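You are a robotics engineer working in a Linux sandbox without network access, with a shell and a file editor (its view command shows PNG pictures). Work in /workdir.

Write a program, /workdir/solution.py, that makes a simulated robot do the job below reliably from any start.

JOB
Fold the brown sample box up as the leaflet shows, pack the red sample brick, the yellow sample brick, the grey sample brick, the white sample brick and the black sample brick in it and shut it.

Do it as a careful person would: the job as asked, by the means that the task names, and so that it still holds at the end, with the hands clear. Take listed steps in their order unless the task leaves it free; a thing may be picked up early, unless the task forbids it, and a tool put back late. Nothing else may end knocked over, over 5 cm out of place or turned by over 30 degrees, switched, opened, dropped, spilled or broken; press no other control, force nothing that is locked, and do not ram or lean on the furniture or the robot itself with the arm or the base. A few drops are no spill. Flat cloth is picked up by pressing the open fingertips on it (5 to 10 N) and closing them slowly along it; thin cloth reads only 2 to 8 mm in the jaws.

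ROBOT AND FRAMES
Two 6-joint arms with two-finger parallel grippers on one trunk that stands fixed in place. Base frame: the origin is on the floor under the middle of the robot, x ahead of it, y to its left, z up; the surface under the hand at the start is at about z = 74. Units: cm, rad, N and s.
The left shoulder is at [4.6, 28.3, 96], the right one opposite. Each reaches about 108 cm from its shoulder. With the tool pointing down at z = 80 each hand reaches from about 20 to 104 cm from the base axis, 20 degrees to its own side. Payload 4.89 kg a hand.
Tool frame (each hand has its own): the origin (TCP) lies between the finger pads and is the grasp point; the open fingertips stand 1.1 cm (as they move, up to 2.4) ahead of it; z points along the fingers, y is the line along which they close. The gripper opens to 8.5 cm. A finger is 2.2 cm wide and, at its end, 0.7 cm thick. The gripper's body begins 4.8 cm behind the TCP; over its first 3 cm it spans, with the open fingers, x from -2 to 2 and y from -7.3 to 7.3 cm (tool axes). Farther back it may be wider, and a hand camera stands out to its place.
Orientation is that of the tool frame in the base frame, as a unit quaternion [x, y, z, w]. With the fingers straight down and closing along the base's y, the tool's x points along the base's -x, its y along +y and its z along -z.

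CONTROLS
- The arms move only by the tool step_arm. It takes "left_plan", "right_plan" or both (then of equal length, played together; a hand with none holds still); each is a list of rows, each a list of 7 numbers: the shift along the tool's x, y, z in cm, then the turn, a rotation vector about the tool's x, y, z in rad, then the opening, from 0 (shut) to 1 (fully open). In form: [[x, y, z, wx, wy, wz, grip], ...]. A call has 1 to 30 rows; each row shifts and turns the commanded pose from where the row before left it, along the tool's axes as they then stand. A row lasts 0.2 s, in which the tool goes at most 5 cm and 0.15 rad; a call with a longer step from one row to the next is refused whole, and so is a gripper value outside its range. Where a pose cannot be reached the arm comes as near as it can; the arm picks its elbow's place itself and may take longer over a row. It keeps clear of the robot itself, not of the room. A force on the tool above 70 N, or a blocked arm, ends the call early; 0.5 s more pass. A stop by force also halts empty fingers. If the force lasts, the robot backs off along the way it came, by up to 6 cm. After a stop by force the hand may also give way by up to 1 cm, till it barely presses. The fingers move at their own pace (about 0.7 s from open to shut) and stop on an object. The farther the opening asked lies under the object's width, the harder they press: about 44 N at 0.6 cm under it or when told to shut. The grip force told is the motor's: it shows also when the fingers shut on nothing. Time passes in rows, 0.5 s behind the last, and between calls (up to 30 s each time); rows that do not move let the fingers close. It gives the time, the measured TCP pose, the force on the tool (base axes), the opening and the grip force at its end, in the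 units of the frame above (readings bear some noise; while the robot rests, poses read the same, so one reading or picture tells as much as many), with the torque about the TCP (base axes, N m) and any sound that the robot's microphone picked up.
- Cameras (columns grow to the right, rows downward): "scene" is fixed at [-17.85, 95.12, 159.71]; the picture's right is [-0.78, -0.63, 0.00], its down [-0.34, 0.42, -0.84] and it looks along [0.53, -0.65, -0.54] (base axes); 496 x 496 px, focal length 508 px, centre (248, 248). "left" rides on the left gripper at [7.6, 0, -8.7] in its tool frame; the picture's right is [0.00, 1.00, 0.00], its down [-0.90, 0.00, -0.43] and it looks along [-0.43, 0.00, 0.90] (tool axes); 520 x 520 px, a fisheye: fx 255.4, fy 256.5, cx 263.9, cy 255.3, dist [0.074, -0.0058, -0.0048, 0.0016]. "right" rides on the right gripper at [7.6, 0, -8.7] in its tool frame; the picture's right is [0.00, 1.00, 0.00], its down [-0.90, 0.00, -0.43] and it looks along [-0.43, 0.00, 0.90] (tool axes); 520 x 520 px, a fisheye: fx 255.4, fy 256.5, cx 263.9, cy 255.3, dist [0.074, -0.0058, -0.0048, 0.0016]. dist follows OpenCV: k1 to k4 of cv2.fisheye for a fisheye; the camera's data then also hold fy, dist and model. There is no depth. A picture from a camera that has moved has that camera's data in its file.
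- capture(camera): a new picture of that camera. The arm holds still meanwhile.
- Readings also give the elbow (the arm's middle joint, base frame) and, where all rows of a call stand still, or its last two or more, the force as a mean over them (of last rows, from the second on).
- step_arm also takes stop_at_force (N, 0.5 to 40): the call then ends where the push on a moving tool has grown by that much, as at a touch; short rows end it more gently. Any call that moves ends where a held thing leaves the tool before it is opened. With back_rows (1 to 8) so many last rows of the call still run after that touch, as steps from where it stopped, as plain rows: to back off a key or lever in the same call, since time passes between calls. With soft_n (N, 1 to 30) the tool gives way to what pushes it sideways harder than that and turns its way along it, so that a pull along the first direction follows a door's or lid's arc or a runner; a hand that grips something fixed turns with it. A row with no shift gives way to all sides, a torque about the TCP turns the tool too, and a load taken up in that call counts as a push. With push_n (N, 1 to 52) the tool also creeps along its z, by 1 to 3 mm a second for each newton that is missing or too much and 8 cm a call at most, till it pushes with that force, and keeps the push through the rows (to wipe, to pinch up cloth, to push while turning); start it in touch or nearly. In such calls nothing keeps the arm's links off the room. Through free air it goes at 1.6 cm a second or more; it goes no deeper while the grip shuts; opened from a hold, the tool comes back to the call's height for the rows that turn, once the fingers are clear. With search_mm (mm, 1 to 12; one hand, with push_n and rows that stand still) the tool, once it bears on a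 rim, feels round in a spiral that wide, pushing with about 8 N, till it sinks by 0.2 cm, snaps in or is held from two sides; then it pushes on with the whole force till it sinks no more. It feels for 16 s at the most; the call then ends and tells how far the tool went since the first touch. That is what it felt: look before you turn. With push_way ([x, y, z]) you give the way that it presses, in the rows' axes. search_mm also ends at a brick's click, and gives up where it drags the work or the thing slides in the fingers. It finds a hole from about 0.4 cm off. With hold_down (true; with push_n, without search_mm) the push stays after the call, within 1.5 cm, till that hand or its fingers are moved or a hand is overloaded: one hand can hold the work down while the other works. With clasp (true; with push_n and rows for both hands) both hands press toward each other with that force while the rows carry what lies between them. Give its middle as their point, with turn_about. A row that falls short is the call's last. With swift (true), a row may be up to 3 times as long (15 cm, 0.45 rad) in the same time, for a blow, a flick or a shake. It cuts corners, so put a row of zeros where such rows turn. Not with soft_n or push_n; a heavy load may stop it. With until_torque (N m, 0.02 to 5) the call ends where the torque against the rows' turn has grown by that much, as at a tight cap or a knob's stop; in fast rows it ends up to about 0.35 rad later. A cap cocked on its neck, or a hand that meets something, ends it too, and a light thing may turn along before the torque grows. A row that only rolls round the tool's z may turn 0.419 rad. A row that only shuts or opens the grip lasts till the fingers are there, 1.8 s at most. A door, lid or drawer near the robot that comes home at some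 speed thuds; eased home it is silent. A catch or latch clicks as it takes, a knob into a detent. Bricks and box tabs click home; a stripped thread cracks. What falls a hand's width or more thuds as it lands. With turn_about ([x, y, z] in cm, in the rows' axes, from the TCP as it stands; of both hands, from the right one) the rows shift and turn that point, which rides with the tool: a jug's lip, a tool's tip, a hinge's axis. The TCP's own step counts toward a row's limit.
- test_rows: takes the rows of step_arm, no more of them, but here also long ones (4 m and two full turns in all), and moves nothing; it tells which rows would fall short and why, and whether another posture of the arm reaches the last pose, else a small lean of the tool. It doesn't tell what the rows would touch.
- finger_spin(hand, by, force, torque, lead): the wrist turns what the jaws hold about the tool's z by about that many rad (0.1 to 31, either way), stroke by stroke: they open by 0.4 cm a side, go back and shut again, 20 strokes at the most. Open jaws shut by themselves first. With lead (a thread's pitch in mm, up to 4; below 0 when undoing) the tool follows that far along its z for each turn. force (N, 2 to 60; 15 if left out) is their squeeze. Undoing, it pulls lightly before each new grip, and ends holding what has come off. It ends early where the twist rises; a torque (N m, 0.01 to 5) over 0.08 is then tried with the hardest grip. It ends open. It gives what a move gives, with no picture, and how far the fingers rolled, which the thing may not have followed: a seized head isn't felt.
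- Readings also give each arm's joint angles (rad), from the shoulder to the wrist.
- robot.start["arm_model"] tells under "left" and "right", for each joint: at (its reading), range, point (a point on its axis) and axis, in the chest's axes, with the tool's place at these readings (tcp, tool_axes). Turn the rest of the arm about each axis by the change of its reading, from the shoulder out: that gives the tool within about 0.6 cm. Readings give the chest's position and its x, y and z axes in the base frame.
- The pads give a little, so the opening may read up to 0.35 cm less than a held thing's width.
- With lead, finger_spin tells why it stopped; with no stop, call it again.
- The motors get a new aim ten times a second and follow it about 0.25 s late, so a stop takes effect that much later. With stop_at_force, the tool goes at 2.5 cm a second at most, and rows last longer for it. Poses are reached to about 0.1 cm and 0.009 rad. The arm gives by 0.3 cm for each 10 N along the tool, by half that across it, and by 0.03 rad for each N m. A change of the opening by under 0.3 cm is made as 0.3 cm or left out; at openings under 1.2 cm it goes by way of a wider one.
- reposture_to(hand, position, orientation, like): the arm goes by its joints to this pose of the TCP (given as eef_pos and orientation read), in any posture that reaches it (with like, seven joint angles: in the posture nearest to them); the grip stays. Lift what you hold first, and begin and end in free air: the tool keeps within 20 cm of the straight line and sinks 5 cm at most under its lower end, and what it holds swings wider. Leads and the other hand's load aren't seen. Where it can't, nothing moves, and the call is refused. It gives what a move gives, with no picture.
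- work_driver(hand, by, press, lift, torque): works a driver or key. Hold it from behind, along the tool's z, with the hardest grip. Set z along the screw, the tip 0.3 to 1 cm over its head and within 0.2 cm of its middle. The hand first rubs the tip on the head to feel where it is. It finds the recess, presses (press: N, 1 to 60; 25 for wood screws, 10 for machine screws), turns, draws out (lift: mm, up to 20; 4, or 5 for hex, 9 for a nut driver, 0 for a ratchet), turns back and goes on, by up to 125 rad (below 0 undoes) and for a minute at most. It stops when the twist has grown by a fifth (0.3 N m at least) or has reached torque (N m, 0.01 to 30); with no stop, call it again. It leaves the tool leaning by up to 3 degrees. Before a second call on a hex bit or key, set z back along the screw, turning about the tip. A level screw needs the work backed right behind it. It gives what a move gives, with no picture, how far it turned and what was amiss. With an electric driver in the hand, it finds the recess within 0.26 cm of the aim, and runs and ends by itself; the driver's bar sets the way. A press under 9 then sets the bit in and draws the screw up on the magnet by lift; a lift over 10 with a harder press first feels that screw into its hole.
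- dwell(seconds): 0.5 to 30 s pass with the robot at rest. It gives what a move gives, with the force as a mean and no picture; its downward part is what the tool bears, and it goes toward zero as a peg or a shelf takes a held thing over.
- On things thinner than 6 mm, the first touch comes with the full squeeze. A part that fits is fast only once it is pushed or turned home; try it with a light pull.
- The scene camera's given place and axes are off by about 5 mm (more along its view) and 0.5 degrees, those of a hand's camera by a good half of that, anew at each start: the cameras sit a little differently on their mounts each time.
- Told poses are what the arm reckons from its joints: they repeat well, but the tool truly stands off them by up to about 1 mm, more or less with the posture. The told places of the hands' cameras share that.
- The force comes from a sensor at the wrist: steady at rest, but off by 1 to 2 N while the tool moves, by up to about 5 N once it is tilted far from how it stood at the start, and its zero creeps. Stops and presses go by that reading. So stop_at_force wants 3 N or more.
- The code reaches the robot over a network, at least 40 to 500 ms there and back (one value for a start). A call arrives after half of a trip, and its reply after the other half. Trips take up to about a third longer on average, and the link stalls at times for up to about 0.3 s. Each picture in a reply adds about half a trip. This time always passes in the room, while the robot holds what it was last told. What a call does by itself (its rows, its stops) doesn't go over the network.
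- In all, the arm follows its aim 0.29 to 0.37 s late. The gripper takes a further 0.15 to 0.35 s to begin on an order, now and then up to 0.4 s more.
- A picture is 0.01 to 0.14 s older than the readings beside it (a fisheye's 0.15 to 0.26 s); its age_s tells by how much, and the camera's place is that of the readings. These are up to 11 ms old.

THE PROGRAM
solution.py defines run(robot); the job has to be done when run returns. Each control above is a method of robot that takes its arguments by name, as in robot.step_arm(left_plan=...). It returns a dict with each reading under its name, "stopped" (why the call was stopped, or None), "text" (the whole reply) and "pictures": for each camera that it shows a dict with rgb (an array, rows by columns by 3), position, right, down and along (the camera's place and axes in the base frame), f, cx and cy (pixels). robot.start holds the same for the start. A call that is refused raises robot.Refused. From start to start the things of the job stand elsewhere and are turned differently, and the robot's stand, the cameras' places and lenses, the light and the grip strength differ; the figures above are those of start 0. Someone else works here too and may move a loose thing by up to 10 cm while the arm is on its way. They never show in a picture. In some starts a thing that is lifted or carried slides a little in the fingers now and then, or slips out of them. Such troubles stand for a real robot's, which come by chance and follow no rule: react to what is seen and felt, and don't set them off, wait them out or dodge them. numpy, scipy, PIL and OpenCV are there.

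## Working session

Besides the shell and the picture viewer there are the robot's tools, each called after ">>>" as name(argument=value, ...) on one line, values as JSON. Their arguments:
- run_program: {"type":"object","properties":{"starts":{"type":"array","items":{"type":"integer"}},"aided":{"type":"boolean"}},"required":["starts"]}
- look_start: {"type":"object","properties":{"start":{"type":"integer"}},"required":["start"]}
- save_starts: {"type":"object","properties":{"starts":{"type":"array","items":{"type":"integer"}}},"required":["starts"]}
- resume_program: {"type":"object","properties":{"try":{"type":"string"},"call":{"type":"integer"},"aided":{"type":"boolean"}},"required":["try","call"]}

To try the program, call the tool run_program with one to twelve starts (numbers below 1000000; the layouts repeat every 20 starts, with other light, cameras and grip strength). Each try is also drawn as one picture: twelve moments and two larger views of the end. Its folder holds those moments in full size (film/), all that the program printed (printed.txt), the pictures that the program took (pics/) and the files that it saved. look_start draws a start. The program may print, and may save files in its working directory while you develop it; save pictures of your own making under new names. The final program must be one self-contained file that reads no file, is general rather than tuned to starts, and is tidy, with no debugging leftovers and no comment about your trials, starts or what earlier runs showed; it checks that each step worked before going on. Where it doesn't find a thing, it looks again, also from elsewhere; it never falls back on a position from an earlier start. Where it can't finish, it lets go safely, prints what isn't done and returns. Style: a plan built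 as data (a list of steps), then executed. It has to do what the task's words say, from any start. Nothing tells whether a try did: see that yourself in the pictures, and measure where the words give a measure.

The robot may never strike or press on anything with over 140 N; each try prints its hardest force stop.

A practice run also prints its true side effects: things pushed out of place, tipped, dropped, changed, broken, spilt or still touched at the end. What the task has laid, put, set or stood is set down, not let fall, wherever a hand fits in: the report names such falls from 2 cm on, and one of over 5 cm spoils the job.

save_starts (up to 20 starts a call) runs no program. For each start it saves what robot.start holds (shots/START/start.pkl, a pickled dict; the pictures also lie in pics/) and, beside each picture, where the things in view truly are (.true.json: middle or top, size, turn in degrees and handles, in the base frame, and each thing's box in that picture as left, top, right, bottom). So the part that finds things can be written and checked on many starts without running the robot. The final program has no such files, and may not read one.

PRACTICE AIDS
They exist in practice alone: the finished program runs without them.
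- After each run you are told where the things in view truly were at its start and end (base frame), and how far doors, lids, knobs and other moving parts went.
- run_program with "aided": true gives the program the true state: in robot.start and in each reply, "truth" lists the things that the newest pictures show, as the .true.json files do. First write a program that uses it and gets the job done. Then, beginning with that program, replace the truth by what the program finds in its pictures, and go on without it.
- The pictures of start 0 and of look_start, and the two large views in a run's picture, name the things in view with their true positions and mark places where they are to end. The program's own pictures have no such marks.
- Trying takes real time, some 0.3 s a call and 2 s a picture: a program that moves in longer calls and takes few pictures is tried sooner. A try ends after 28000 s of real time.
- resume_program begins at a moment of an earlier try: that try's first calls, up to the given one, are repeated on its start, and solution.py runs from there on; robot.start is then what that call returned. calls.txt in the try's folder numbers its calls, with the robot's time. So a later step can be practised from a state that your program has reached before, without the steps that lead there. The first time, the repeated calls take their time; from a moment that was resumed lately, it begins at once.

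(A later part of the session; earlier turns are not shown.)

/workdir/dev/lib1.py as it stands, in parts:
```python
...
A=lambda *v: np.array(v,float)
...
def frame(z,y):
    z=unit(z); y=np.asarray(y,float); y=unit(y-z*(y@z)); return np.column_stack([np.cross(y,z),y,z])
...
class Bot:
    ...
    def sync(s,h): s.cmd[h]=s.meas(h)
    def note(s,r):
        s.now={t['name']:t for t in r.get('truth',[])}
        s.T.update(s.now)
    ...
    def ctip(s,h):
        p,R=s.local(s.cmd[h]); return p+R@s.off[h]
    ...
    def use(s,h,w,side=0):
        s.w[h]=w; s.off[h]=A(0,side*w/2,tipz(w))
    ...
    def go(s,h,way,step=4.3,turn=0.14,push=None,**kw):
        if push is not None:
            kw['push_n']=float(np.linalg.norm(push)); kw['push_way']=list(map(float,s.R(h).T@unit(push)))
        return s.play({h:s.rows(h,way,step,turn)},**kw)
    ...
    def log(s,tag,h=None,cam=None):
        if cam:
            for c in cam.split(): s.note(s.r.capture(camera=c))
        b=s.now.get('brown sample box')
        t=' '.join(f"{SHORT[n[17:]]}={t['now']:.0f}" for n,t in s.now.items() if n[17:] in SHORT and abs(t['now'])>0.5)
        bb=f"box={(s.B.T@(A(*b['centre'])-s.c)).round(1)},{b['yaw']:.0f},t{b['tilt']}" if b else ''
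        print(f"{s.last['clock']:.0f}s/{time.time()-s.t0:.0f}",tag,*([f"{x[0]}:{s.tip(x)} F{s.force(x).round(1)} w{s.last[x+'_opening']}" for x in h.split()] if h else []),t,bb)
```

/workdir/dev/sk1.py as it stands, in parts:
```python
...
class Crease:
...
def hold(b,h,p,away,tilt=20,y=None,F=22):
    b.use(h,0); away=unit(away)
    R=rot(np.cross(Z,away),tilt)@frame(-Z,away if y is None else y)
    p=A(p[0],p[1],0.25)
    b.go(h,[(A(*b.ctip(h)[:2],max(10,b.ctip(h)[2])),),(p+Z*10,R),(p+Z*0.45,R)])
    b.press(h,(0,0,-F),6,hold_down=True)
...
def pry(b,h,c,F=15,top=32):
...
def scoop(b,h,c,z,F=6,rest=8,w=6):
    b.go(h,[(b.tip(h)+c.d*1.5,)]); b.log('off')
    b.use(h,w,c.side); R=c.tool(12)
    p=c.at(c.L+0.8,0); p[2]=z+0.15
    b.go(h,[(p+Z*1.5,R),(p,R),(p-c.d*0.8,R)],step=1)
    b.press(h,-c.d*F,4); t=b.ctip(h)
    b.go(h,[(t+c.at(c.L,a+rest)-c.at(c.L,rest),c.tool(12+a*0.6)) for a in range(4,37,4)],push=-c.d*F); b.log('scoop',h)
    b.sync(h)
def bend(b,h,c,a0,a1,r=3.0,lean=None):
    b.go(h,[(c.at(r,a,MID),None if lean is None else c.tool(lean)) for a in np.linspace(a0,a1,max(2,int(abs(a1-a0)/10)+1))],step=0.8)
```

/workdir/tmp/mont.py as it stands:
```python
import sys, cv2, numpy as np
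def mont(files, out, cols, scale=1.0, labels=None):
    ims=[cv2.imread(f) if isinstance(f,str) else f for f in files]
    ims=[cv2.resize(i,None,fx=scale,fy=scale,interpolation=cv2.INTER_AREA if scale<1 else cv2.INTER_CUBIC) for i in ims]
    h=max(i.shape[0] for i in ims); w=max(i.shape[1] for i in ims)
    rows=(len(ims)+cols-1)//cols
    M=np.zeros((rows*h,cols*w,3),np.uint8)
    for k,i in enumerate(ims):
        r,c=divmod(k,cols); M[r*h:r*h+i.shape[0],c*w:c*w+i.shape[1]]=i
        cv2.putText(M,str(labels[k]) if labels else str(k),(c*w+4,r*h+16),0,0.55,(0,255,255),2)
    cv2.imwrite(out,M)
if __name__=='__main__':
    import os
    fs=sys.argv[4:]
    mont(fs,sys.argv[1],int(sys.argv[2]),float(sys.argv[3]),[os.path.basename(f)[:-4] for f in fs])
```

>>> run_program(starts=[3,23], aided=true)

```text
start 3: the program ran to its end; ended at 93 s after 28 calls; force stops 0; side effects: sample box is still touched; picture: runs/009_start3/film.png
truly, at the start (base frame, cm): brown sample box middle [48.6, -4.0, 74.1], turned -88.0 degrees; red sample brick middle [54.6, -27.9, 74.9], turned 36.0 degrees; brown sample box inside top [48.8, -4.0, 74.3], turned -88.0 degrees; yellow sample brick middle [44.5, -26.2, 74.9], turned 2.0 degrees; grey sample brick middle [63.9, -21.0, 74.9], turned -35.0 degrees; white sample brick middle [55.2, 24.6, 74.9], turned 44.0 degrees; black sample brick middle [46.6, 21.9, 74.9], turned -162.0 degrees; leaflet middle [76.5, 35.3, 87.3], turned -101.0 degrees; brown sample box left lid wing middle [67.6, 7.6, 74.1], turned to 0.0 degrees (shut 90.0, open 0.0); brown sample box left back ear middle [57.9, 8.3, 74.1], turned to 0.0 degrees (shut 90.0, open 0.0); brown sample box right back ear middle [58.7, -15.7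, 74.1], turned to 0.0 degrees (shut 90.0, open 0.0); brown sample box right side middle [49.0, -16.0, 74.1], turned to 0.0 degrees (shut 90.0, open 0.0); brown sample box left side middle [48.2, 8.0, 74.1], turned to 0.0 degrees (shut 90.0, open 0.0); brown sample box right lid wing middle [68.3, -14.4, 74.1], turned to 0.0 degrees (shut 90.0, open 0.0); brown sample box lid middle [67.6, -3.4, 74.1], turned to 0.0 degrees (shut 90.0, open 0.0); brown sample box right front ear middle [39.0, -16.4, 74.1], turned to -0.0 degrees (shut 90.0, open 0.0)
truly, at the end (base frame, cm): brown sample box middle [48.7, -4.0, 74.1], turned -88.0 degrees; red sample brick middle [54.6, -27.9, 74.9], turned 36.0 degrees; brown sample box inside top [48.9, -4.0, 74.3], turned -88.0 degrees; yellow sample brick middle [44.5, -26.2, 74.9], turned 2.0 degrees; grey sample brick middle [63.9, -21.0, 74.9], turned -35.0 degrees; white sample brick middle [55.2, 24.6, 74.9], turned 44.0 degrees; black sample brick middle [46.6, 21.9, 74.9], turned -162.0 degrees; brown sample box right side middle [49.1, -14.3, 76.4], turned to 73.4 degrees (shut 90.0, open 0.0); brown sample box left side middle [48.3, 8.0, 74.2], turned to 0.1 degrees (shut 90.0, open 0.0); brown sample box right back ear middle [58.8, -14.0, 76.4], turned to 0.0 degrees (shut 90.0, open 0.0); brown sample box right front ear middle [39.1, -14.6, 76.4], turned to -0.0 degrees (shut 90.0, open 0.0); brown sample box front wall middle [38.9, -4.3, 74.1], turned to 0.0 degrees (shut 90.0, open 0.0); brown sample box back wall middle [58.5, -3.6, 74.1], turned to 0.1 degrees (shut 90.0, open 0.0); brown sample box left back ear middle [58.0, 8.3, 74.2], turned to 0.1 degrees (shut 90.0, open 0.0); brown sample box left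 front ear middle [38.3, 7.7, 74.2], turned to 0.0 degrees (shut 90.0, open 0.0); brown sample box wall top middle [36.3, -4.4, 74.2], turned to -0.0 degrees (shut 90.0, open 0.0)
truly, parts that move: brown sample box left lid wing turns from 90 (shut) to 0 (open) degrees: 0 at the start, 0 to 0 on the way, 0 at the end; brown sample box left back ear turns from 90 (shut) to 0 (open) degrees: 0 at the start, 0 to 0.1 on the way, 0.1 at the end; brown sample box right back ear turns from 90 (shut) to 0 (open) degrees: 0 at the start, 0 to 0 on the way, 0 at the end; brown sample box right side turns from 90 (shut) to 0 (open) degrees: 0 at the start, 0 to 130.6 on the way, 73.4 at the end; brown sample box left side turns from 90 (shut) to 0 (open) degrees: 0 at the start, 0 to 0.1 on the way, 0.1 at the end; brown sample box right lid wing turns from 90 (shut) to 0 (open) degrees: 0 at the start, 0 to 0 on the way, 0 at the end; brown sample box lid turns from 90 (shut) to 0 (open) degrees: 0 at the start, 0 to 0 on the way, 0 at the end; brown sample box right front ear turns from 90 (shut) to 0 (open) degrees: -0 at the start, -0 to -0 on the way, -0 at the end
6s/10 h  box=[0.  0.  0.1],-88,t0
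15s/26 edge r:[14.23 -0.03 -0.04] F[14.7 -0.3  2.4] w8.55  box=[0.  0.1 0.1],-88,t0
17s/31 pry r:[13.55 -0.04  2.33] F[ 9.7 -0.1  0.1] w8.55 Rs=30 box=[-0.1  0.1  0.1],-88,t0
18s/33 off Rs=9 box=[-0.1  0.1  0.1],-88,t0
24s/45 scoop r:[12.83 -0.03  2.57] F[ 2.6  0.2 -2.9] w6.12 Rs=40 box=[-0.1  0.1  0.1],-88,t0
27s/49 at 100 r:[ 9.36 -0.01  3.31] F[ 4.6 -0.5  1. ] w6.12 Rs=93 box=[-0.1  0.1  0.1],-88,t0
28s/52 released Rs=55 box=[-0.1  0.1  0.1],-88,t0
35s/62 later Rs=55 box=[0.  0.1 0.1],-88,t0
38s/66 at 125 r:[8.08 0.02 2.83] F[ 2.8 -0.5  3.6] w6.08 Rs=119 box=[0.  0.1 0.1],-88,t0
40s/71 released Rs=61 box=[0.  0.1 0.1],-88,t0
47s/80 later Rs=61 box=[0.  0.1 0.1],-88,t0
49s/85 at 125 r:[ 8.08 -0.    2.8 ] F[ 3.2 -0.9  4.1] w6.08 Rs=120 box=[0.  0.1 0.1],-88,t0
60s/102 held r:[8.07 0.01 2.78] F[ 2.7 -0.5  3.3] w6.08 Rs=120 box=[0.  0.1 0.1],-88,t0
62s/107 released Rs=71 box=[0.  0.1 0.1],-88,t0
69s/117 later Rs=71 box=[0.  0.1 0.1],-88,t0
72s/122 at 125 r:[8.11 0.02 2.74] F[ 3.3 -0.   1.5] w6.08 Rs=120 box=[0.  0.1 0.1],-88,t0
74s/127 released Rs=71 box=[0.  0.1 0.1],-88,t0
81s/137 later Rs=71 box=[0.  0.1 0.1],-88,t0
84s/140 at 135 r:[7.66 0.   2.45] F[1.8 0.1 3.4] w6.08 Rs=131 box=[0.  0.1 0.1],-88,t0
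86s/145 released Rs=73 box=[0.  0.1 0.1],-88,t0
93s/156 later Rs=73 box=[0.  0.1 0.1],-88,t0

start 23: the program ran to its end; ended at 14 s after 10 calls; force stops 0; side effects: none; picture: runs/009_start23/film.png
truly, at the start (base frame, cm): brown sample box middle [48.6, -4.0, 74.1], turned -88.0 degrees; red sample brick middle [54.6, -27.9, 74.9], turned 36.0 degrees; brown sample box inside top [48.8, -4.0, 74.3], turned -88.0 degrees; yellow sample brick middle [44.6, -26.2, 74.9], turned 2.0 degrees; grey sample brick middle [63.9, -20.9, 74.9], turned -35.0 degrees; white sample brick middle [55.2, 24.6, 74.9], turned 44.0 degrees; black sample brick middle [46.6, 21.9, 74.9], turned -162.0 degrees; leaflet middle [76.5, 35.3, 87.3], turned -101.0 degrees; brown sample box left back ear middle [57.9, 8.3, 74.1], turned to 0.0 degrees (shut 90.0, open 0.0); brown sample box left side middle [48.2, 8.0, 74.1], turned to 0.0 degrees (shut 90.0, open 0.0); brown sample box left lid wing middle [67.6, 7.6, 74.1], turned to 0.0 degrees (shut 90.0, open 0.0); brown sample box right lid wing middle [68.3, -14.3, 74.1], turned to 0.0 degrees (shut 90.0, open 0.0); brown sample box right back ear middle [58.7, -15.7, 74.1], turned to 0.0 degrees (shut 90.0, open 0.0); brown sample box left front ear middle [38.2, 7.6, 74.1], turned to -0.0 degrees (shut 90.0, open 0.0); brown sample box right side middle [49.0, -16.0, 74.1], turned to 0.0 degrees (shut 90.0, open 0.0); brown sample box back wall middle [58.4, -3.7, 74.1], turned to -0.0 degrees (shut 90.0, open 0.0)
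truly, at the end (base frame, cm): brown sample box middle [48.6, -4.0, 74.1], turned -88.0 degrees; red sample brick middle [54.6, -27.9, 74.9], turned 36.0 degrees; brown sample box inside top [48.8, -4.0, 74.3], turned -88.0 degrees; yellow sample brick middle [44.6, -26.2, 74.9], turned 2.0 degrees; grey sample brick middle [63.9, -20.9, 74.9], turned -35.0 degrees; white sample brick middle [55.2, 24.6, 74.9], turned 44.0 degrees; black sample brick middle [46.6, 21.9, 74.9], turned -162.0 degrees; brown sample box right side middle [49.0, -16.0, 74.1], turned to 0.0 degrees (shut 90.0, open 0.0); brown sample box right front ear middle [39.0, -16.4, 74.1], turned to -0.0 degrees (shut 90.0, open 0.0); brown sample box front wall middle [38.8, -4.3, 74.1], turned to -0.0 degrees (shut 90.0, open 0.0); brown sample box wall top middle [36.2, -4.4, 74.1], turned to -0.0 degrees (shut 90.0, open 0.0); brown sample box inner wall middle [33.5, -4.5, 74.1], turned to 0.0 degrees (shut 90.0, open 0.0); brown sample box left front ear middle [38.2, 7.6, 74.1], turned to -0.0 degrees (shut 90.0, open 0.0); brown sample box left side middle [48.2, 8.0, 74.1], turned to 0.0 degrees (shut 90.0, open 0.0); brown sample box right back ear middle [58.7, -15.7, 74.1], turned to 0.0 degrees (shut 90.0, open 0.0); brown sample box back wall middle [58.4, -3.7, 74.1], turned to -0.0 degrees (shut 90.0, open 0.0)
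truly, parts that move: brown sample box left back ear turns from 90 (shut) to 0 (open) degrees: 0 at the start, 0 to 0 on the way, 0 at the end; brown sample box left side turns from 90 (shut) to 0 (open) degrees: 0 at the start, 0 to 0 on the way, 0 at the end; brown sample box left lid wing turns from 90 (shut) to 0 (open) degrees: 0 at the start, 0 to 0 on the way, 0 at the end; brown sample box right lid wing turns from 90 (shut) to 0 (open) degrees: 0 at the start, 0 to 0 on the way, 0 at the end; brown sample box right back ear turns from 90 (shut) to 0 (open) degrees: 0 at the start, 0 to 0 on the way, 0 at the end; brown sample box left front ear turns from 90 (shut) to 0 (open) degrees: -0 at the start, -0 to -0 on the way, -0 at the end; brown sample box right side turns from 90 (shut) to 0 (open) degrees: 0 at the start, 0 to 0 on the way, 0 at the end; brown sample box back wall turns from 90 (shut) to 0 (open) degrees: -0 at the start, -0 to -0 on the way, -0 at the end
4s/6 look  box=[0.  0.  0.1],-88,t0
6s/11 look  box=[0.  0.  0.1],-88,t0
   TEXT right hand out of reach, approached as far as the arm can: row 10 (row 10: joint 6 at its end (1 is at the shoulder); short by 0.1 cm and 0.122 rad)
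9s/15 look  box=[0.  0.  0.1],-88,t0
11s/20 look  box=[0.  0.  0.1],-88,t0
   TEXT right hand out of reach, approached as far as the arm can: row 1 (row 1: joint 6 at its end (1 is at the shoulder); short by 0.1 cm and 0.122 rad)
13s/23 look  box=[0.  0.  0.1],-88,t0
```

```bash
cd /workdir; d=$(ls -d runs/*start23 | tail -1); python3 tmp/mont.py tmp/a.png 3 1.2 $(ls $d/pics/*.png | tail -n +4) $d/film/11*
```

```text
(no output)
```

View /workdir/tmp/a.png

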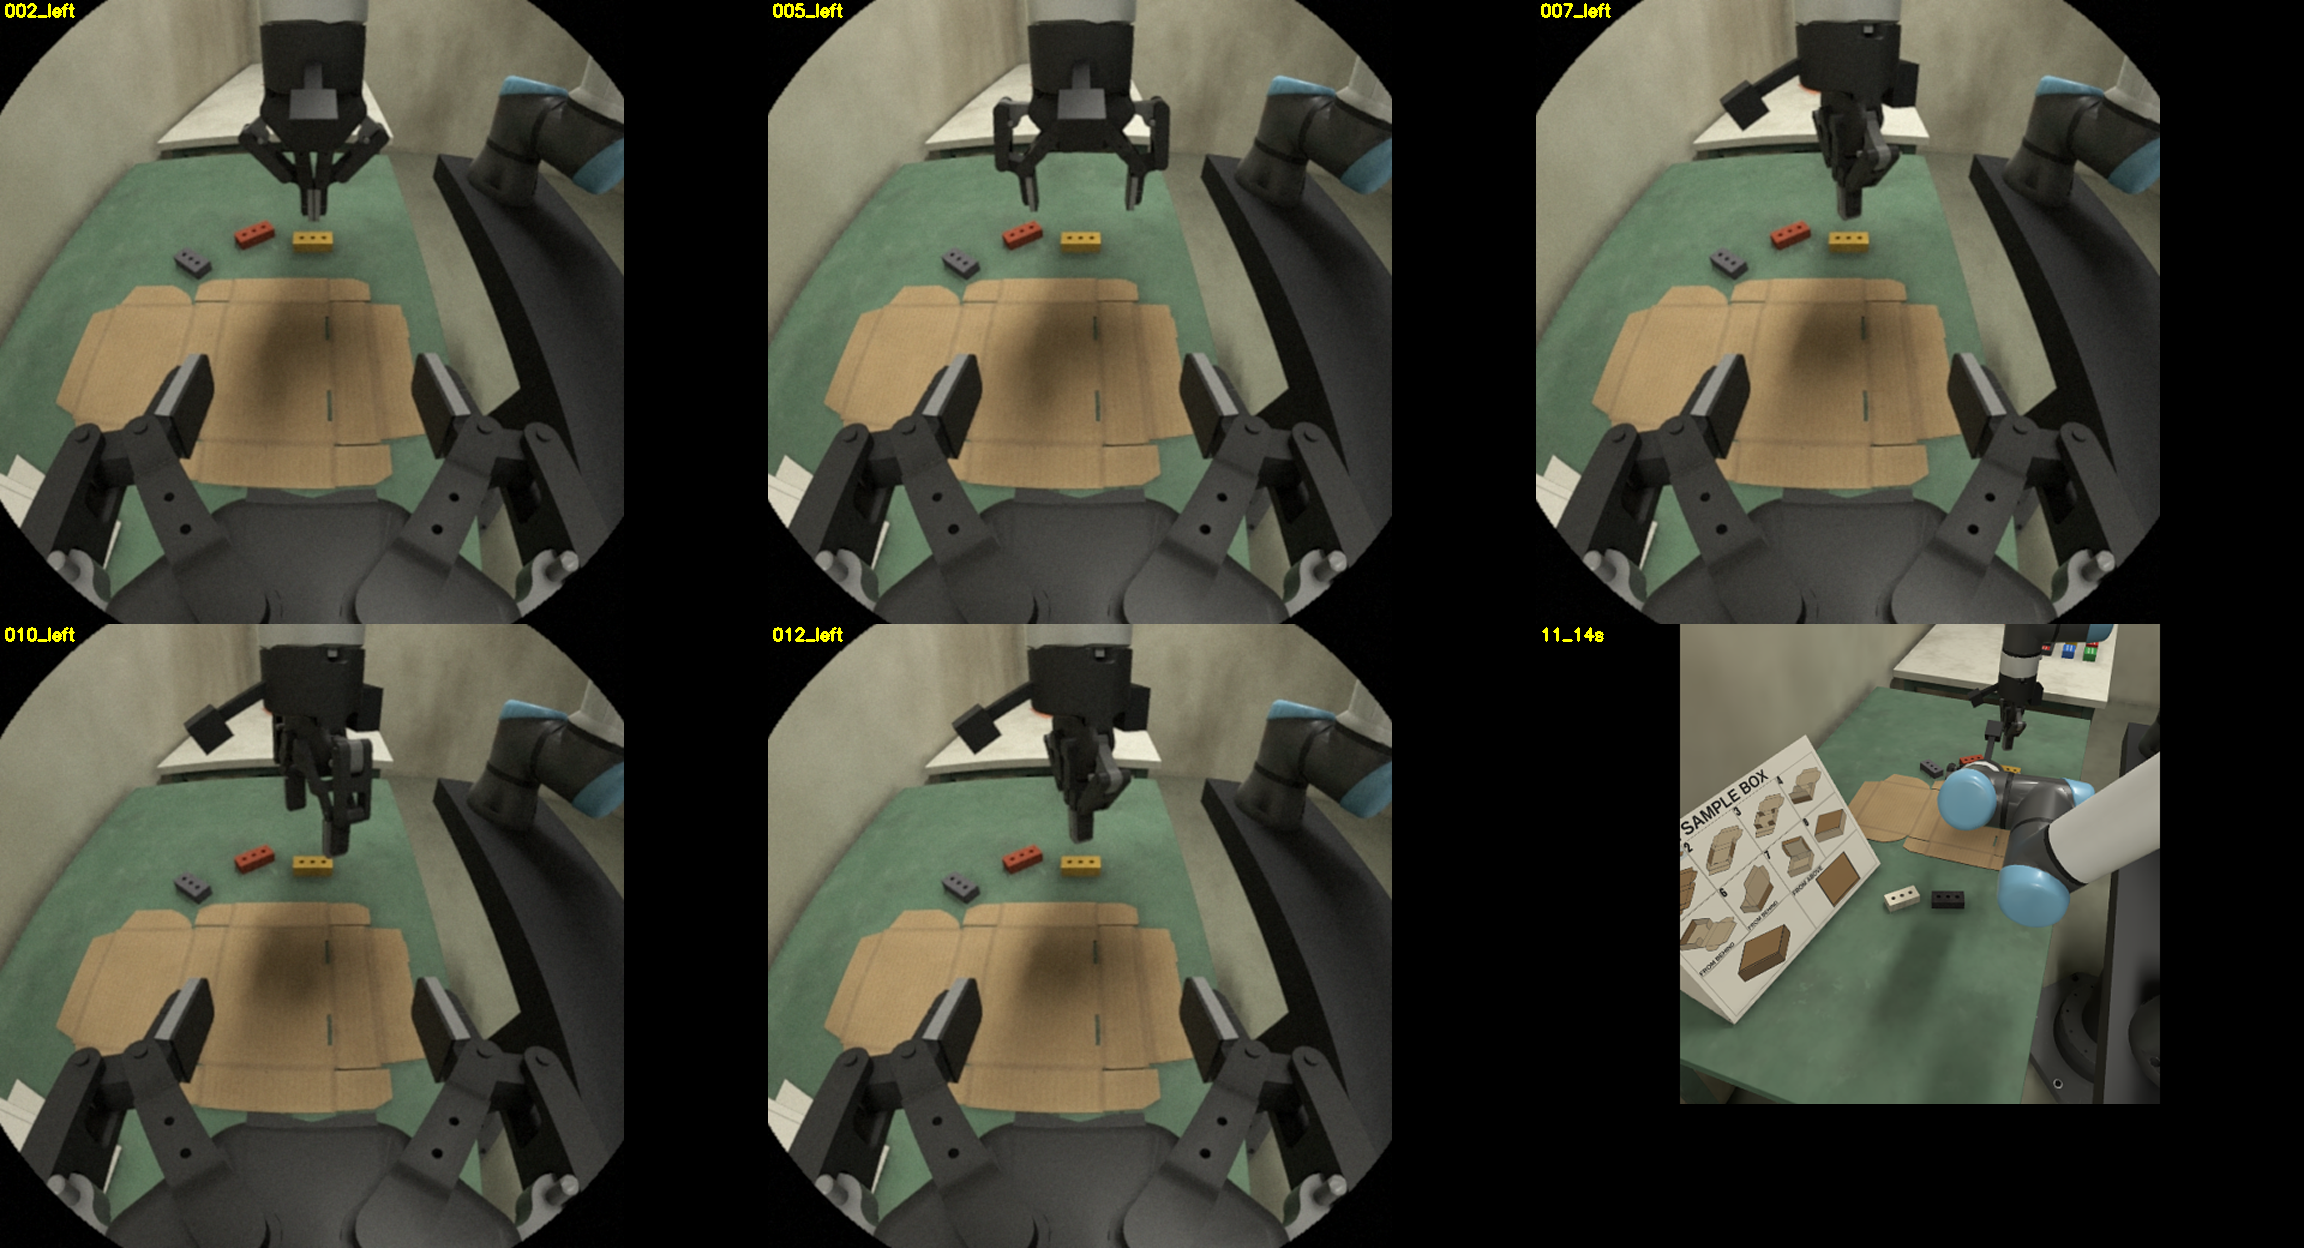

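```bash
cd /workdir; cat > dev/e8.py <<'E'
def dwell(b,t):
    b.last=b.r.dwell(seconds=t); b.note(b.last)
def run(robot):
    b=Bot(robot)
    if b.var==2:
        hold(b,'left',(-3,20),-U,20,y=-U)
        c=Crease((9.22,20),U,3.8)
    else:
        hold(b,'left',(-3,0),-U,20,y=-U)
        c=Crease((9.65,0),U,4.6)
    b.log('h',cam='scene' if b.var<2 else 'left')
    z=pry(b,'right',c); scoop(b,'right',c,z)
    if b.var==2: b.log('h',cam='right')
    plan=[[(135,5),(135,5),(135,10),(135,10),(135,15),(135,15),(135,30)],[(135,0),(145,0),(155,0),(155,10),(155,10)],[(95,0),(125,0),(150,0),(175,0),(175,5),(175,5),(175,10)]][b.var]
    for a,wait in plan:
        bend(b,'right',c,60 if a>100 else 45,a,r=3.0 if b.var<2 else 2.7,lean=None if b.var<2 else 20)
        if wait: dwell(b,wait)
        b.log(f'at {a} {wait}s','right')
        bend(b,'right',c,a,50 if b.var<2 else 30,r=3.0 if b.var<2 else 2.7); b.log('   released')
E
cat dev/lib1.py dev/sk1.py dev/e8.py > solution.py
```

```text
(no output)
```

>>> run_program(starts=[3,23,43], aided=true)

```text
start 3: the program ran to its end; ended at 157 s after 33 calls; force stops 0; side effects: sample box is still touched; picture: runs/010_start3/film.png
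truly, at the start (base frame, cm): brown sample box middle [48.6, -4.0, 74.1], turned -88.0 degrees; red sample brick middle [54.6, -27.9, 74.9], turned 36.0 degrees; brown sample box inside top [48.8, -4.0, 74.3], turned -88.0 degrees; yellow sample brick middle [44.5, -26.2, 74.9], turned 2.0 degrees; grey sample brick middle [63.9, -21.0, 74.9], turned -35.0 degrees; white sample brick middle [55.2, 24.6, 74.9], turned 44.0 degrees; black sample brick middle [46.6, 21.9, 74.9], turned -162.0 degrees; leaflet middle [76.5, 35.3, 87.3], turned -101.0 degrees; brown sample box left lid wing middle [67.6, 7.6, 74.1], turned to 0.0 degrees (shut 90.0, open 0.0); brown sample box left back ear middle [57.9, 8.3, 74.1], turned to 0.0 degrees (shut 90.0, open 0.0); brown sample box right back ear middle [58.7, -15.7, 74.1], turned to 0.0 degrees (shut 90.0, open 0.0); brown sample box right side middle [49.0, -16.0, 74.1], turned to 0.0 degrees (shut 90.0, open 0.0); brown sample box left side middle [48.2, 8.0, 74.1], turned to 0.0 degrees (shut 90.0, open 0.0); brown sample box right lid wing middle [68.3, -14.4, 74.1], turned to 0.0 degrees (shut 90.0, open 0.0); brown sample box lid middle [67.6, -3.4, 74.1], turned to 0.0 degrees (shut 90.0, open 0.0); brown sample box right front ear middle [39.0, -16.4, 74.1], turned to -0.0 degrees (shut 90.0, open 0.0)
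truly, at the end (base frame, cm): brown sample box middle [48.7, -4.0, 74.1], turned -88.0 degrees; red sample brick middle [54.6, -27.9, 74.9], turned 36.0 degrees; brown sample box inside top [48.9, -4.0, 74.3], turned -88.0 degrees; yellow sample brick middle [44.5, -26.2, 74.9], turned 2.0 degrees; grey sample brick middle [63.9, -21.0, 74.9], turned -35.0 degrees; white sample brick middle [55.2, 24.6, 74.9], turned 44.0 degrees; black sample brick middle [46.6, 21.9, 74.9], turned -162.0 degrees; brown sample box right side middle [49.1, -14.1, 76.5], turned to 78.6 degrees (shut 90.0, open 0.0); brown sample box left side middle [48.3, 8.0, 74.2], turned to 0.1 degrees (shut 90.0, open 0.0); brown sample box right back ear middle [58.8, -13.8, 76.4], turned to 0.0 degrees (shut 90.0, open 0.0); brown sample box right front ear middle [39.1, -14.4, 76.5], turned to 0.0 degrees (shut 90.0, open 0.0); brown sample box front wall middle [38.9, -4.3, 74.1], turned to 0.0 degrees (shut 90.0, open 0.0); brown sample box back wall middle [58.5, -3.7, 74.1], turned to 0.1 degrees (shut 90.0, open 0.0); brown sample box left back ear middle [58.0, 8.3, 74.2], turned to 0.1 degrees (shut 90.0, open 0.0); brown sample box left front ear middle [38.3, 7.7, 74.2], turned to 0.0 degrees (shut 90.0, open 0.0); brown sample box wall top middle [36.3, -4.4, 74.2], turned to -0.0 degrees (shut 90.0, open 0.0)
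truly, parts that move: brown sample box left lid wing turns from 90 (shut) to 0 (open) degrees: 0 at the start, 0 to 0 on the way, 0 at the end; brown sample box left back ear turns from 90 (shut) to 0 (open) degrees: 0 at the start, 0 to 0.1 on the way, 0.1 at the end; brown sample box right back ear turns from 90 (shut) to 0 (open) degrees: 0 at the start, 0 to 0 on the way, 0 at the end; brown sample box right side turns from 90 (shut) to 0 (open) degrees: 0 at the start, 0 to 132.2 on the way, 78.6 at the end; brown sample box left side turns from 90 (shut) to 0 (open) degrees: 0 at the start, 0 to 0.1 on the way, 0.1 at the end; brown sample box right lid wing turns from 90 (shut) to 0 (open) degrees: 0 at the start, 0 to 0 on the way, 0 at the end; brown sample box lid turns from 90 (shut) to 0 (open) degrees: 0 at the start, 0 to 0 on the way, 0 at the end; brown sample box right front ear turns from 90 (shut) to 0 (open) degrees: -0 at the start, -0 to -0 on the way, 0 at the end
6s/10 h  box=[0.  0.  0.1],-88,t0
15s/25 edge r:[14.24 -0.03 -0.04] F[14.6 -0.5  2.5] w8.55  box=[0.  0.1 0.1],-88,t0
17s/30 pry r:[13.56 -0.04  2.31] F[9.9 0.3 0.1] w8.55 Rs=30 box=[-0.1  0.1  0.1],-88,t0
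18s/32 off Rs=9 box=[-0.1  0.1  0.1],-88,t0
24s/45 scoop r:[12.87 -0.05  2.54] F[ 1.4  1.  -3.4] w6.08 Rs=40 box=[0.  0.1 0.1],-88,t0
33s/59 at 135 5s r:[7.6  0.02 2.51] F[1.7 0.7 3.6] w6.08 Rs=131 box=[0.  0.1 0.1],-88,t0
36s/64    released Rs=76 box=[0.  0.1 0.1],-88,t0
44s/75 at 135 5s r:[7.63 0.03 2.49] F[2.6 0.5 2.9] w6.08 Rs=131 box=[0.  0.1 0.1],-88,t0
47s/79    released Rs=77 box=[0.  0.1 0.1],-88,t0
60s/93 at 135 10s r:[7.63 0.04 2.45] F[2.  0.8 3.2] w6.08 Rs=132 box=[0.  0.1 0.1],-88,t0
63s/97    released Rs=78 box=[0.  0.1 0.1],-88,t0
76s/116 at 135 10s r:[7.62 0.03 2.42] F[2.1 1.5 3.4] w6.08 Rs=132 box=[0.  0.1 0.1],-88,t0
79s/122    released Rs=78 box=[0.  0.1 0.1],-88,t0
97s/151 at 135 15s r:[7.65 0.02 2.45] F[1.7 0.8 3.4] w6.08 Rs=132 box=[0.  0.1 0.1],-88,t0
100s/156    released Rs=78 box=[0.  0.1 0.1],-88,t0
118s/182 at 135 15s r:[7.65 0.04 2.4 ] F[2.5 1.1 3.4] w6.08 Rs=132 box=[0.  0.1 0.1],-88,t0
121s/187    released Rs=78 box=[0.  0.1 0.1],-88,t0
154s/237 at 135 30s r:[7.64 0.02 2.4 ] F[1.8 1.3 3.2] w6.08 Rs=132 box=[0.  0.1 0.1],-88,t0
157s/242    released Rs=79 box=[0.  0.1 0.1],-88,t0

start 23: the program ran to its end; ended at 74 s after 24 calls; force stops 0; side effects: sample box is still touched; picture: runs/010_start23/film.png
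truly, at the start (base frame, cm): brown sample box middle [48.6, -4.0, 74.1], turned -88.0 degrees; red sample brick middle [54.6, -27.9, 74.9], turned 36.0 degrees; brown sample box inside top [48.8, -4.0, 74.3], turned -88.0 degrees; yellow sample brick middle [44.6, -26.2, 74.9], turned 2.0 degrees; grey sample brick middle [63.9, -20.9, 74.9], turned -35.0 degrees; white sample brick middle [55.2, 24.6, 74.9], turned 44.0 degrees; black sample brick middle [46.6, 21.9, 74.9], turned -162.0 degrees; leaflet middle [76.5, 35.3, 87.3], turned -101.0 degrees; brown sample box left back ear middle [57.9, 8.3, 74.1], turned to 0.0 degrees (shut 90.0, open 0.0); brown sample box left side middle [48.2, 8.0, 74.1], turned to 0.0 degrees (shut 90.0, open 0.0); brown sample box left lid wing middle [67.6, 7.6, 74.1], turned to 0.0 degrees (shut 90.0, open 0.0); brown sample box right lid wing middle [68.3, -14.3, 74.1], turned to 0.0 degrees (shut 90.0, open 0.0); brown sample box right back ear middle [58.7, -15.7, 74.1], turned to 0.0 degrees (shut 90.0, open 0.0); brown sample box left front ear middle [38.2, 7.6, 74.1], turned to -0.0 degrees (shut 90.0, open 0.0); brown sample box right side middle [49.0, -16.0, 74.1], turned to 0.0 degrees (shut 90.0, open 0.0); brown sample box back wall middle [58.4, -3.7, 74.1], turned to -0.0 degrees (shut 90.0, open 0.0)
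truly, at the end (base frame, cm): brown sample box middle [48.7, -3.9, 74.1], turned -88.0 degrees; red sample brick middle [54.6, -27.9, 74.9], turned 36.0 degrees; brown sample box inside top [48.9, -3.9, 74.3], turned -88.0 degrees; yellow sample brick middle [44.6, -26.2, 74.9], turned 2.0 degrees; grey sample brick middle [63.9, -20.9, 74.9], turned -35.0 degrees; white sample brick middle [55.2, 24.6, 74.9], turned 44.0 degrees; black sample brick middle [46.6, 21.9, 74.9], turned -162.0 degrees; brown sample box right side middle [49.0, -13.7, 76.5], turned to 85.8 degrees (shut 90.0, open 0.0); brown sample box left side middle [48.3, 8.1, 74.2], turned to 0.1 degrees (shut 90.0, open 0.0); brown sample box right back ear middle [58.7, -13.8, 76.5], turned to -9.4 degrees (shut 90.0, open 0.0); brown sample box right front ear middle [39.1, -14.5, 76.5], turned to -9.4 degrees (shut 90.0, open 0.0); brown sample box back wall middle [58.5, -3.6, 74.1], turned to 0.1 degrees (shut 90.0, open 0.0); brown sample box front wall middle [38.9, -4.2, 74.1], turned to 0.0 degrees (shut 90.0, open 0.0); brown sample box left back ear middle [58.0, 8.4, 74.2], turned to 0.1 degrees (shut 90.0, open 0.0); brown sample box left front ear middle [38.3, 7.8, 74.2], turned to 0.0 degrees (shut 90.0, open 0.0); brown sample box wall top middle [36.2, -4.3, 74.2], turned to -0.0 degrees (shut 90.0, open 0.0)
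truly, parts that move: brown sample box left back ear turns from 90 (shut) to 0 (open) degrees: 0 at the start, 0 to 0.1 on the way, 0.1 at the end; brown sample box left side turns from 90 (shut) to 0 (open) degrees: 0 at the start, 0 to 0.1 on the way, 0.1 at the end; brown sample box left lid wing turns from 90 (shut) to 0 (open) degrees: 0 at the start, 0 to 0 on the way, 0 at the end; brown sample box right lid wing turns from 90 (shut) to 0 (open) degrees: 0 at the start, 0 to 0 on the way, 0 at the end; brown sample box right back ear turns from 90 (shut) to 0 (open) degrees: 0 at the start, -21.8 to 0 on the way, -9.4 at the end; brown sample box left front ear turns from 90 (shut) to 0 (open) degrees: -0 at the start, -0 to -0 on the way, 0 at the end; brown sample box right side turns from 90 (shut) to 0 (open) degrees: 0 at the start, 0 to 143.8 on the way, 85.8 at the end; brown sample box back wall turns from 90 (shut) to 0 (open) degrees: -0 at the start, -0 to 0.1 on the way, 0.1 at the end
6s/10 h  box=[0.  0.  0.1],-88,t0
14s/26 edge r:[14.27 -0.06 -0.03] F[13.9  0.9  3. ] w8.56  box=[0.  0.1 0.1],-88,t0
17s/30 pry r:[13.57 -0.08  2.3 ] F[ 8.5  2.1 -0.2] w8.56 Rs=30 box=[-0.1  0.1  0.1],-88,t0
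18s/33 off Rs=9 box=[-0.1  0.1  0.1],-88,t0
24s/44 scoop r:[12.9   0.03  2.58] F[ 2.  -1.5 -5.3] w6.08 Rs=40 box=[-0.1  0.1  0.1],-88,t0
26s/51 at 135 0s r:[7.7  0.04 2.57] F[2.9 0.6 2.2] w6.08 Rs=128 box=[-0.1  0.1  0.1],-88,t0
29s/56    released Rs=66 box=[-0.1  0.1  0.1],-88,t0
32s/61 at 145 0s r:[ 7.44 -0.    2.21] F[ 6.  -0.4  4.7] w6.11 Rs=136 RBe=-2 RFe=-2 box=[-0.1  0.1  0.1],-88,t0
35s/66    released Rs=72 RBe=-1 RFe=-1 box=[-0.1  0.1  0.1],-88,t0
38s/72 at 155 0s r:[ 7.36 -0.    1.91] F[11.8 -0.6  8.4] w6.2 Rs=140 RBe=-10 RFe=-10 box=[-0.1  0.1  0.1],-88,t0
40s/77    released Rs=77 RBe=-2 RFe=-2 box=[-0.1  0.1  0.1],-88,t0
54s/95 at 155 10s r:[ 7.22 -0.02  1.89] F[ 8.3 -0.4  6.3] w6.17 Rs=143 RBe=-20 RFe=-20 box=[-0.1  0.1  0.1],-88,t0
57s/101    released Rs=85 RBe=-8 RFe=-8 box=[-0.1  0.1  0.1],-88,t0
71s/123 at 155 10s r:[ 7.21 -0.01  1.84] F[8.2 0.  6. ] w6.17 Rs=144 RBe=-22 RFe=-22 box=[-0.1  0.1  0.1],-88,t0
74s/129    released Rs=86 RBe=-9 RFe=-9 box=[-0.1  0.1  0.1],-88,t0

start 43: the program ran to its end; ended at 89 s after 30 calls; force stops 0; side effects: sample box lid is still touched; picture: runs/010_start43/film.png
truly, at the start (base frame, cm): brown sample box middle [48.6, -4.0, 74.1], turned -88.0 degrees; red sample brick middle [54.6, -27.9, 74.9], turned 36.0 degrees; brown sample box inside top [48.8, -4.0, 74.3], turned -88.0 degrees; yellow sample brick middle [44.6, -26.2, 74.9], turned 2.0 degrees; grey sample brick middle [63.9, -20.9, 74.9], turned -35.0 degrees; white sample brick middle [55.2, 24.6, 74.9], turned 44.0 degrees; black sample brick middle [46.6, 21.9, 74.9], turned -162.0 degrees; leaflet middle [76.5, 35.3, 87.3], turned -101.0 degrees; brown sample box left lid wing middle [67.6, 7.6, 74.1], turned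 to 0.0 degrees (shut 90.0, open 0.0); brown sample box left back ear middle [57.9, 8.3, 74.1], turned to 0.0 degrees (shut 90.0, open 0.0); brown sample box left side middle [48.2, 8.0, 74.1], turned to 0.0 degrees (shut 90.0, open 0.0); brown sample box right lid wing middle [68.3, -14.3, 74.1], turned to 0.0 degrees (shut 90.0, open 0.0); brown sample box right back ear middle [58.7, -15.7, 74.1], turned to 0.0 degrees (shut 90.0, open 0.0); brown sample box lid middle [67.6, -3.4, 74.1], turned to 0.0 degrees (shut 90.0, open 0.0); brown sample box back wall middle [58.4, -3.7, 74.1], turned to -0.0 degrees (shut 90.0, open 0.0); brown sample box right side middle [49.0, -16.0, 74.1], turned to 0.0 degrees (shut 90.0, open 0.0)
truly, at the end (base frame, cm): brown sample box middle [48.7, -3.8, 74.2], turned -88.0 degrees; red sample brick middle [54.6, -27.9, 74.9], turned 36.0 degrees; brown sample box inside top [48.9, -3.8, 74.3], turned -88.0 degrees; yellow sample brick middle [44.6, -26.2, 74.9], turned 2.0 degrees; grey sample brick middle [63.9, -20.9, 74.9], turned -35.0 degrees; white sample brick middle [55.2, 24.6, 74.9], turned 44.0 degrees; black sample brick middle [46.6, 21.9, 74.9], turned -162.0 degrees; brown sample box right lid wing middle [68.3, -12.0, 75.9], turned to 103.6 degrees (shut 90.0, open 0.0); brown sample box lid middle [67.7, -3.2, 74.1], turned to 0.0 degrees (shut 90.0, open 0.0); brown sample box left lid wing middle [67.7, 7.7, 74.1], turned to 0.2 degrees (shut 90.0, open 0.0); brown sample box lid flap middle [76.5, -3.0, 74.1], turned to 0.1 degrees (shut 90.0, open 0.0); brown sample box back wall middle [58.5, -3.5, 74.1], turned to -0.1 degrees (shut 90.0, open 0.0); brown sample box right back ear middle [58.8, -15.5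, 74.2], turned to -0.0 degrees (shut 90.0, open 0.0); brown sample box left back ear middle [58.0, 8.4, 74.1], turned to 0.0 degrees (shut 90.0, open 0.0); brown sample box right side middle [49.1, -15.9, 74.2], turned to -0.0 degrees (shut 90.0, open 0.0); brown sample box left side middle [48.3, 8.2, 74.1], turned to 0.0 degrees (shut 90.0, open 0.0)
truly, parts that move: brown sample box left lid wing turns from 90 (shut) to 0 (open) degrees: 0 at the start, 0 to 0.2 on the way, 0.2 at the end; brown sample box left back ear turns from 90 (shut) to 0 (open) degrees: 0 at the start, 0 to 0 on the way, 0 at the end; brown sample box left side turns from 90 (shut) to 0 (open) degrees: 0 at the start, 0 to 0 on the way, 0 at the end; brown sample box right lid wing turns from 90 (shut) to 0 (open) degrees: 0 at the start, 0 to 172 on the way, 103.6 at the end; brown sample box right back ear turns from 90 (shut) to 0 (open) degrees: 0 at the start, 0 to 0 on the way, -0 at the end; brown sample box lid turns from 90 (shut) to 0 (open) degrees: 0 at the start, 0 to 0 on the way, 0 at the end; brown sample box back wall turns from 90 (shut) to 0 (open) degrees: -0 at the start, -0.1 to -0 on the way, -0.1 at the end; brown sample box right side turns from 90 (shut) to 0 (open) degrees: 0 at the start, 0 to 0 on the way, -0 at the end
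6s/9 h  box=[0.  0.  0.2],-88,t0
14s/24 edge r:[12.93 20.08  0.02] F[14.1  0.3  2.4] w8.56  box=[-0.1  0.1  0.2],-88,t0
17s/28 pry r:[12.35 20.09  1.88] F[9.9 1.3 0.5] w8.56 Rw=30 box=[-0.2  0.1  0.2],-88,t0
18s/31 off Rw=9 box=[-0.2  0.1  0.2],-88,t0
23s/41 scoop r:[11.82 19.98  2.11] F[ 2.   0.  -3.1] w6.08 Rw=40 box=[-0.2  0.1  0.2],-88,t0
23s/44 h Rw=40 box=[-0.2  0.1  0.2],-88,t0
26s/49 at 95 0s r:[ 9.06 20.    2.98] F[3.5 0.8 0.9] w6.08 Rw=91 box=[-0.2  0.1  0.2],-88,t0
28s/53    released Rw=46 box=[-0.2  0.1  0.2],-88,t0
31s/58 at 125 0s r:[ 7.67 19.96  2.62] F[ 4.1 -0.2  0.1] w6.08 Rw=120 box=[-0.2  0.1  0.2],-88,t0
34s/62    released Rw=60 box=[-0.2  0.1  0.2],-88,t0
36s/67 at 150 0s r:[ 6.74 19.93  1.86] F[ 1.6 -0.3  2.9] w6.08 Rw=144 box=[-0.2  0.1  0.2],-88,t0
40s/72    released Rw=74 box=[-0.2  0.1  0.2],-88,t0
43s/77 at 175 0s r:[ 6.24 19.94  0.8 ] F[-0.3 -0.1  4.4] w6.04 Rw=170 box=[-0.2  0.1  0.2],-88,t0
47s/83    released Rw=88 box=[-0.2  0.1  0.2],-88,t0
56s/97 at 175 5s r:[ 6.26 19.92  0.74] F[-0.6 -0.1  4.8] w6.04 Rw=172 box=[-0.2  0.1  0.2],-88,t0
59s/102    released Rw=102 box=[-0.2  0.1  0.2],-88,t0
68s/115 at 175 5s r:[ 6.23 19.93  0.75] F[0.1 0.2 4.1] w6.04 Rw=172 box=[-0.2  0.1  0.2],-88,t0
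72s/122    released Rw=103 box=[-0.2  0.1  0.2],-88,t0
86s/146 at 175 10s r:[ 6.21 19.95  0.77] F[-0.2 -0.1  4.7] w6.04 Rw=172 box=[-0.2  0.1  0.1],-88,t0
89s/151    released Rw=104 box=[-0.2  0.1  0.2],-88,t0
```

```bash
cd /workdir; cat >> dev/sk1.py <<'E'
def dwell(b,t):
    b.last=b.r.dwell(seconds=t); b.note(b.last)
def camy(x): return np.cross(-Z,x)
def up(b,h,z=12):
    b.sync(h); t=b.ctip(h); b.go(h,[((t[0],t[1],max(z,t[2])),)])
def park(b,h,sg):
    b.sync(h); t=b.ctip(h); b.go(h,[((t[0],t[1],max(12,t[2])),),((sg*22,t[1],20),)])
def side_wall(b,W,Hh,sg):
    hold(b,Hh,(-3*sg,0),-U*sg,20,y=camy(-U*sg))
    c=Crease((9.65*sg,0),U*sg,4.6,-sg)
    z=pry(b,W,c); scoop(b,W,c,z,w=5)
    bend(b,W,c,60,155); dwell(b,6); b.log('side held',W)
    bend(b,W,c,155,65); up(b,W); b.log('side')
def ear(b,h,sg,e,wend=2.3,ts=85):
    ys=-1
    R=frame(-Z,-U); side=1*sg
    def P(u,v): return A(sg*u,e*v,2.4)
    w=6.0
    b.use(h,w,side)
    u0=9.65+3.3*np.cos(np.radians(ts))
    def at(a,r=3.6):
        s,c=np.sin(np.radians(a)),np.cos(np.radians(a))
        cu=u0-r*s+0.125*c; cv=7.2+r*c+0.125*s
        return P(cu+(0.9 if a<80 else 0.9*max(0,(100-a)/20)),cv+1.1*min(1,s*2))
    b.go(h,[(at(-20)+Z*8,R),(at(-20),R)])
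    b.go(h,[(at(a),) for a in range(-10,121,10)],step=0.8); b.log('ear swept',h)
    way=[]
    b.use(h,w,-side)
    b.go(h,[(P(u0+0.4,4.8),)],step=0.8); b.log('ear in',h)
    for ww in np.linspace(w,wend,4)[1:]:
        b.use(h,ww,-side); b.go(h,[(P(u0+0.15,4.8),)]*2)
    dwell(b,5); b.log('ear held',h)
    b.use(h,w,-side); b.go(h,[(P(u0+0.7,4.8),)]*3+[(P(u0+0.7,4.8)+Z*5,)],step=1); b.log('ear done')
E
cat > dev/e9.py <<'E'
def run(robot):
    b=Bot(robot)
    b.log('h',cam='scene')
    side_wall(b,'right','left',1); park(b,'left',-1); b.log('R',cam='right')
    side_wall(b,'left','right',-1); b.log('L',cam='left')
    ear(b,'left',-1,-1); b.log('',cam='left'); ear(b,'left',-1,1)
    park(b,'right',1)
    hold(b,'left',(-3,0),-U,20,y=camy(-U))
    b.log('',cam='right')
    ear(b,'right',1,-1); ear(b,'right',1,1)
    up(b,'right',16); b.log('end',cam='right')
E
cat dev/lib1.py dev/sk1.py dev/e9.py > solution.py
```

```text
(no output)
```

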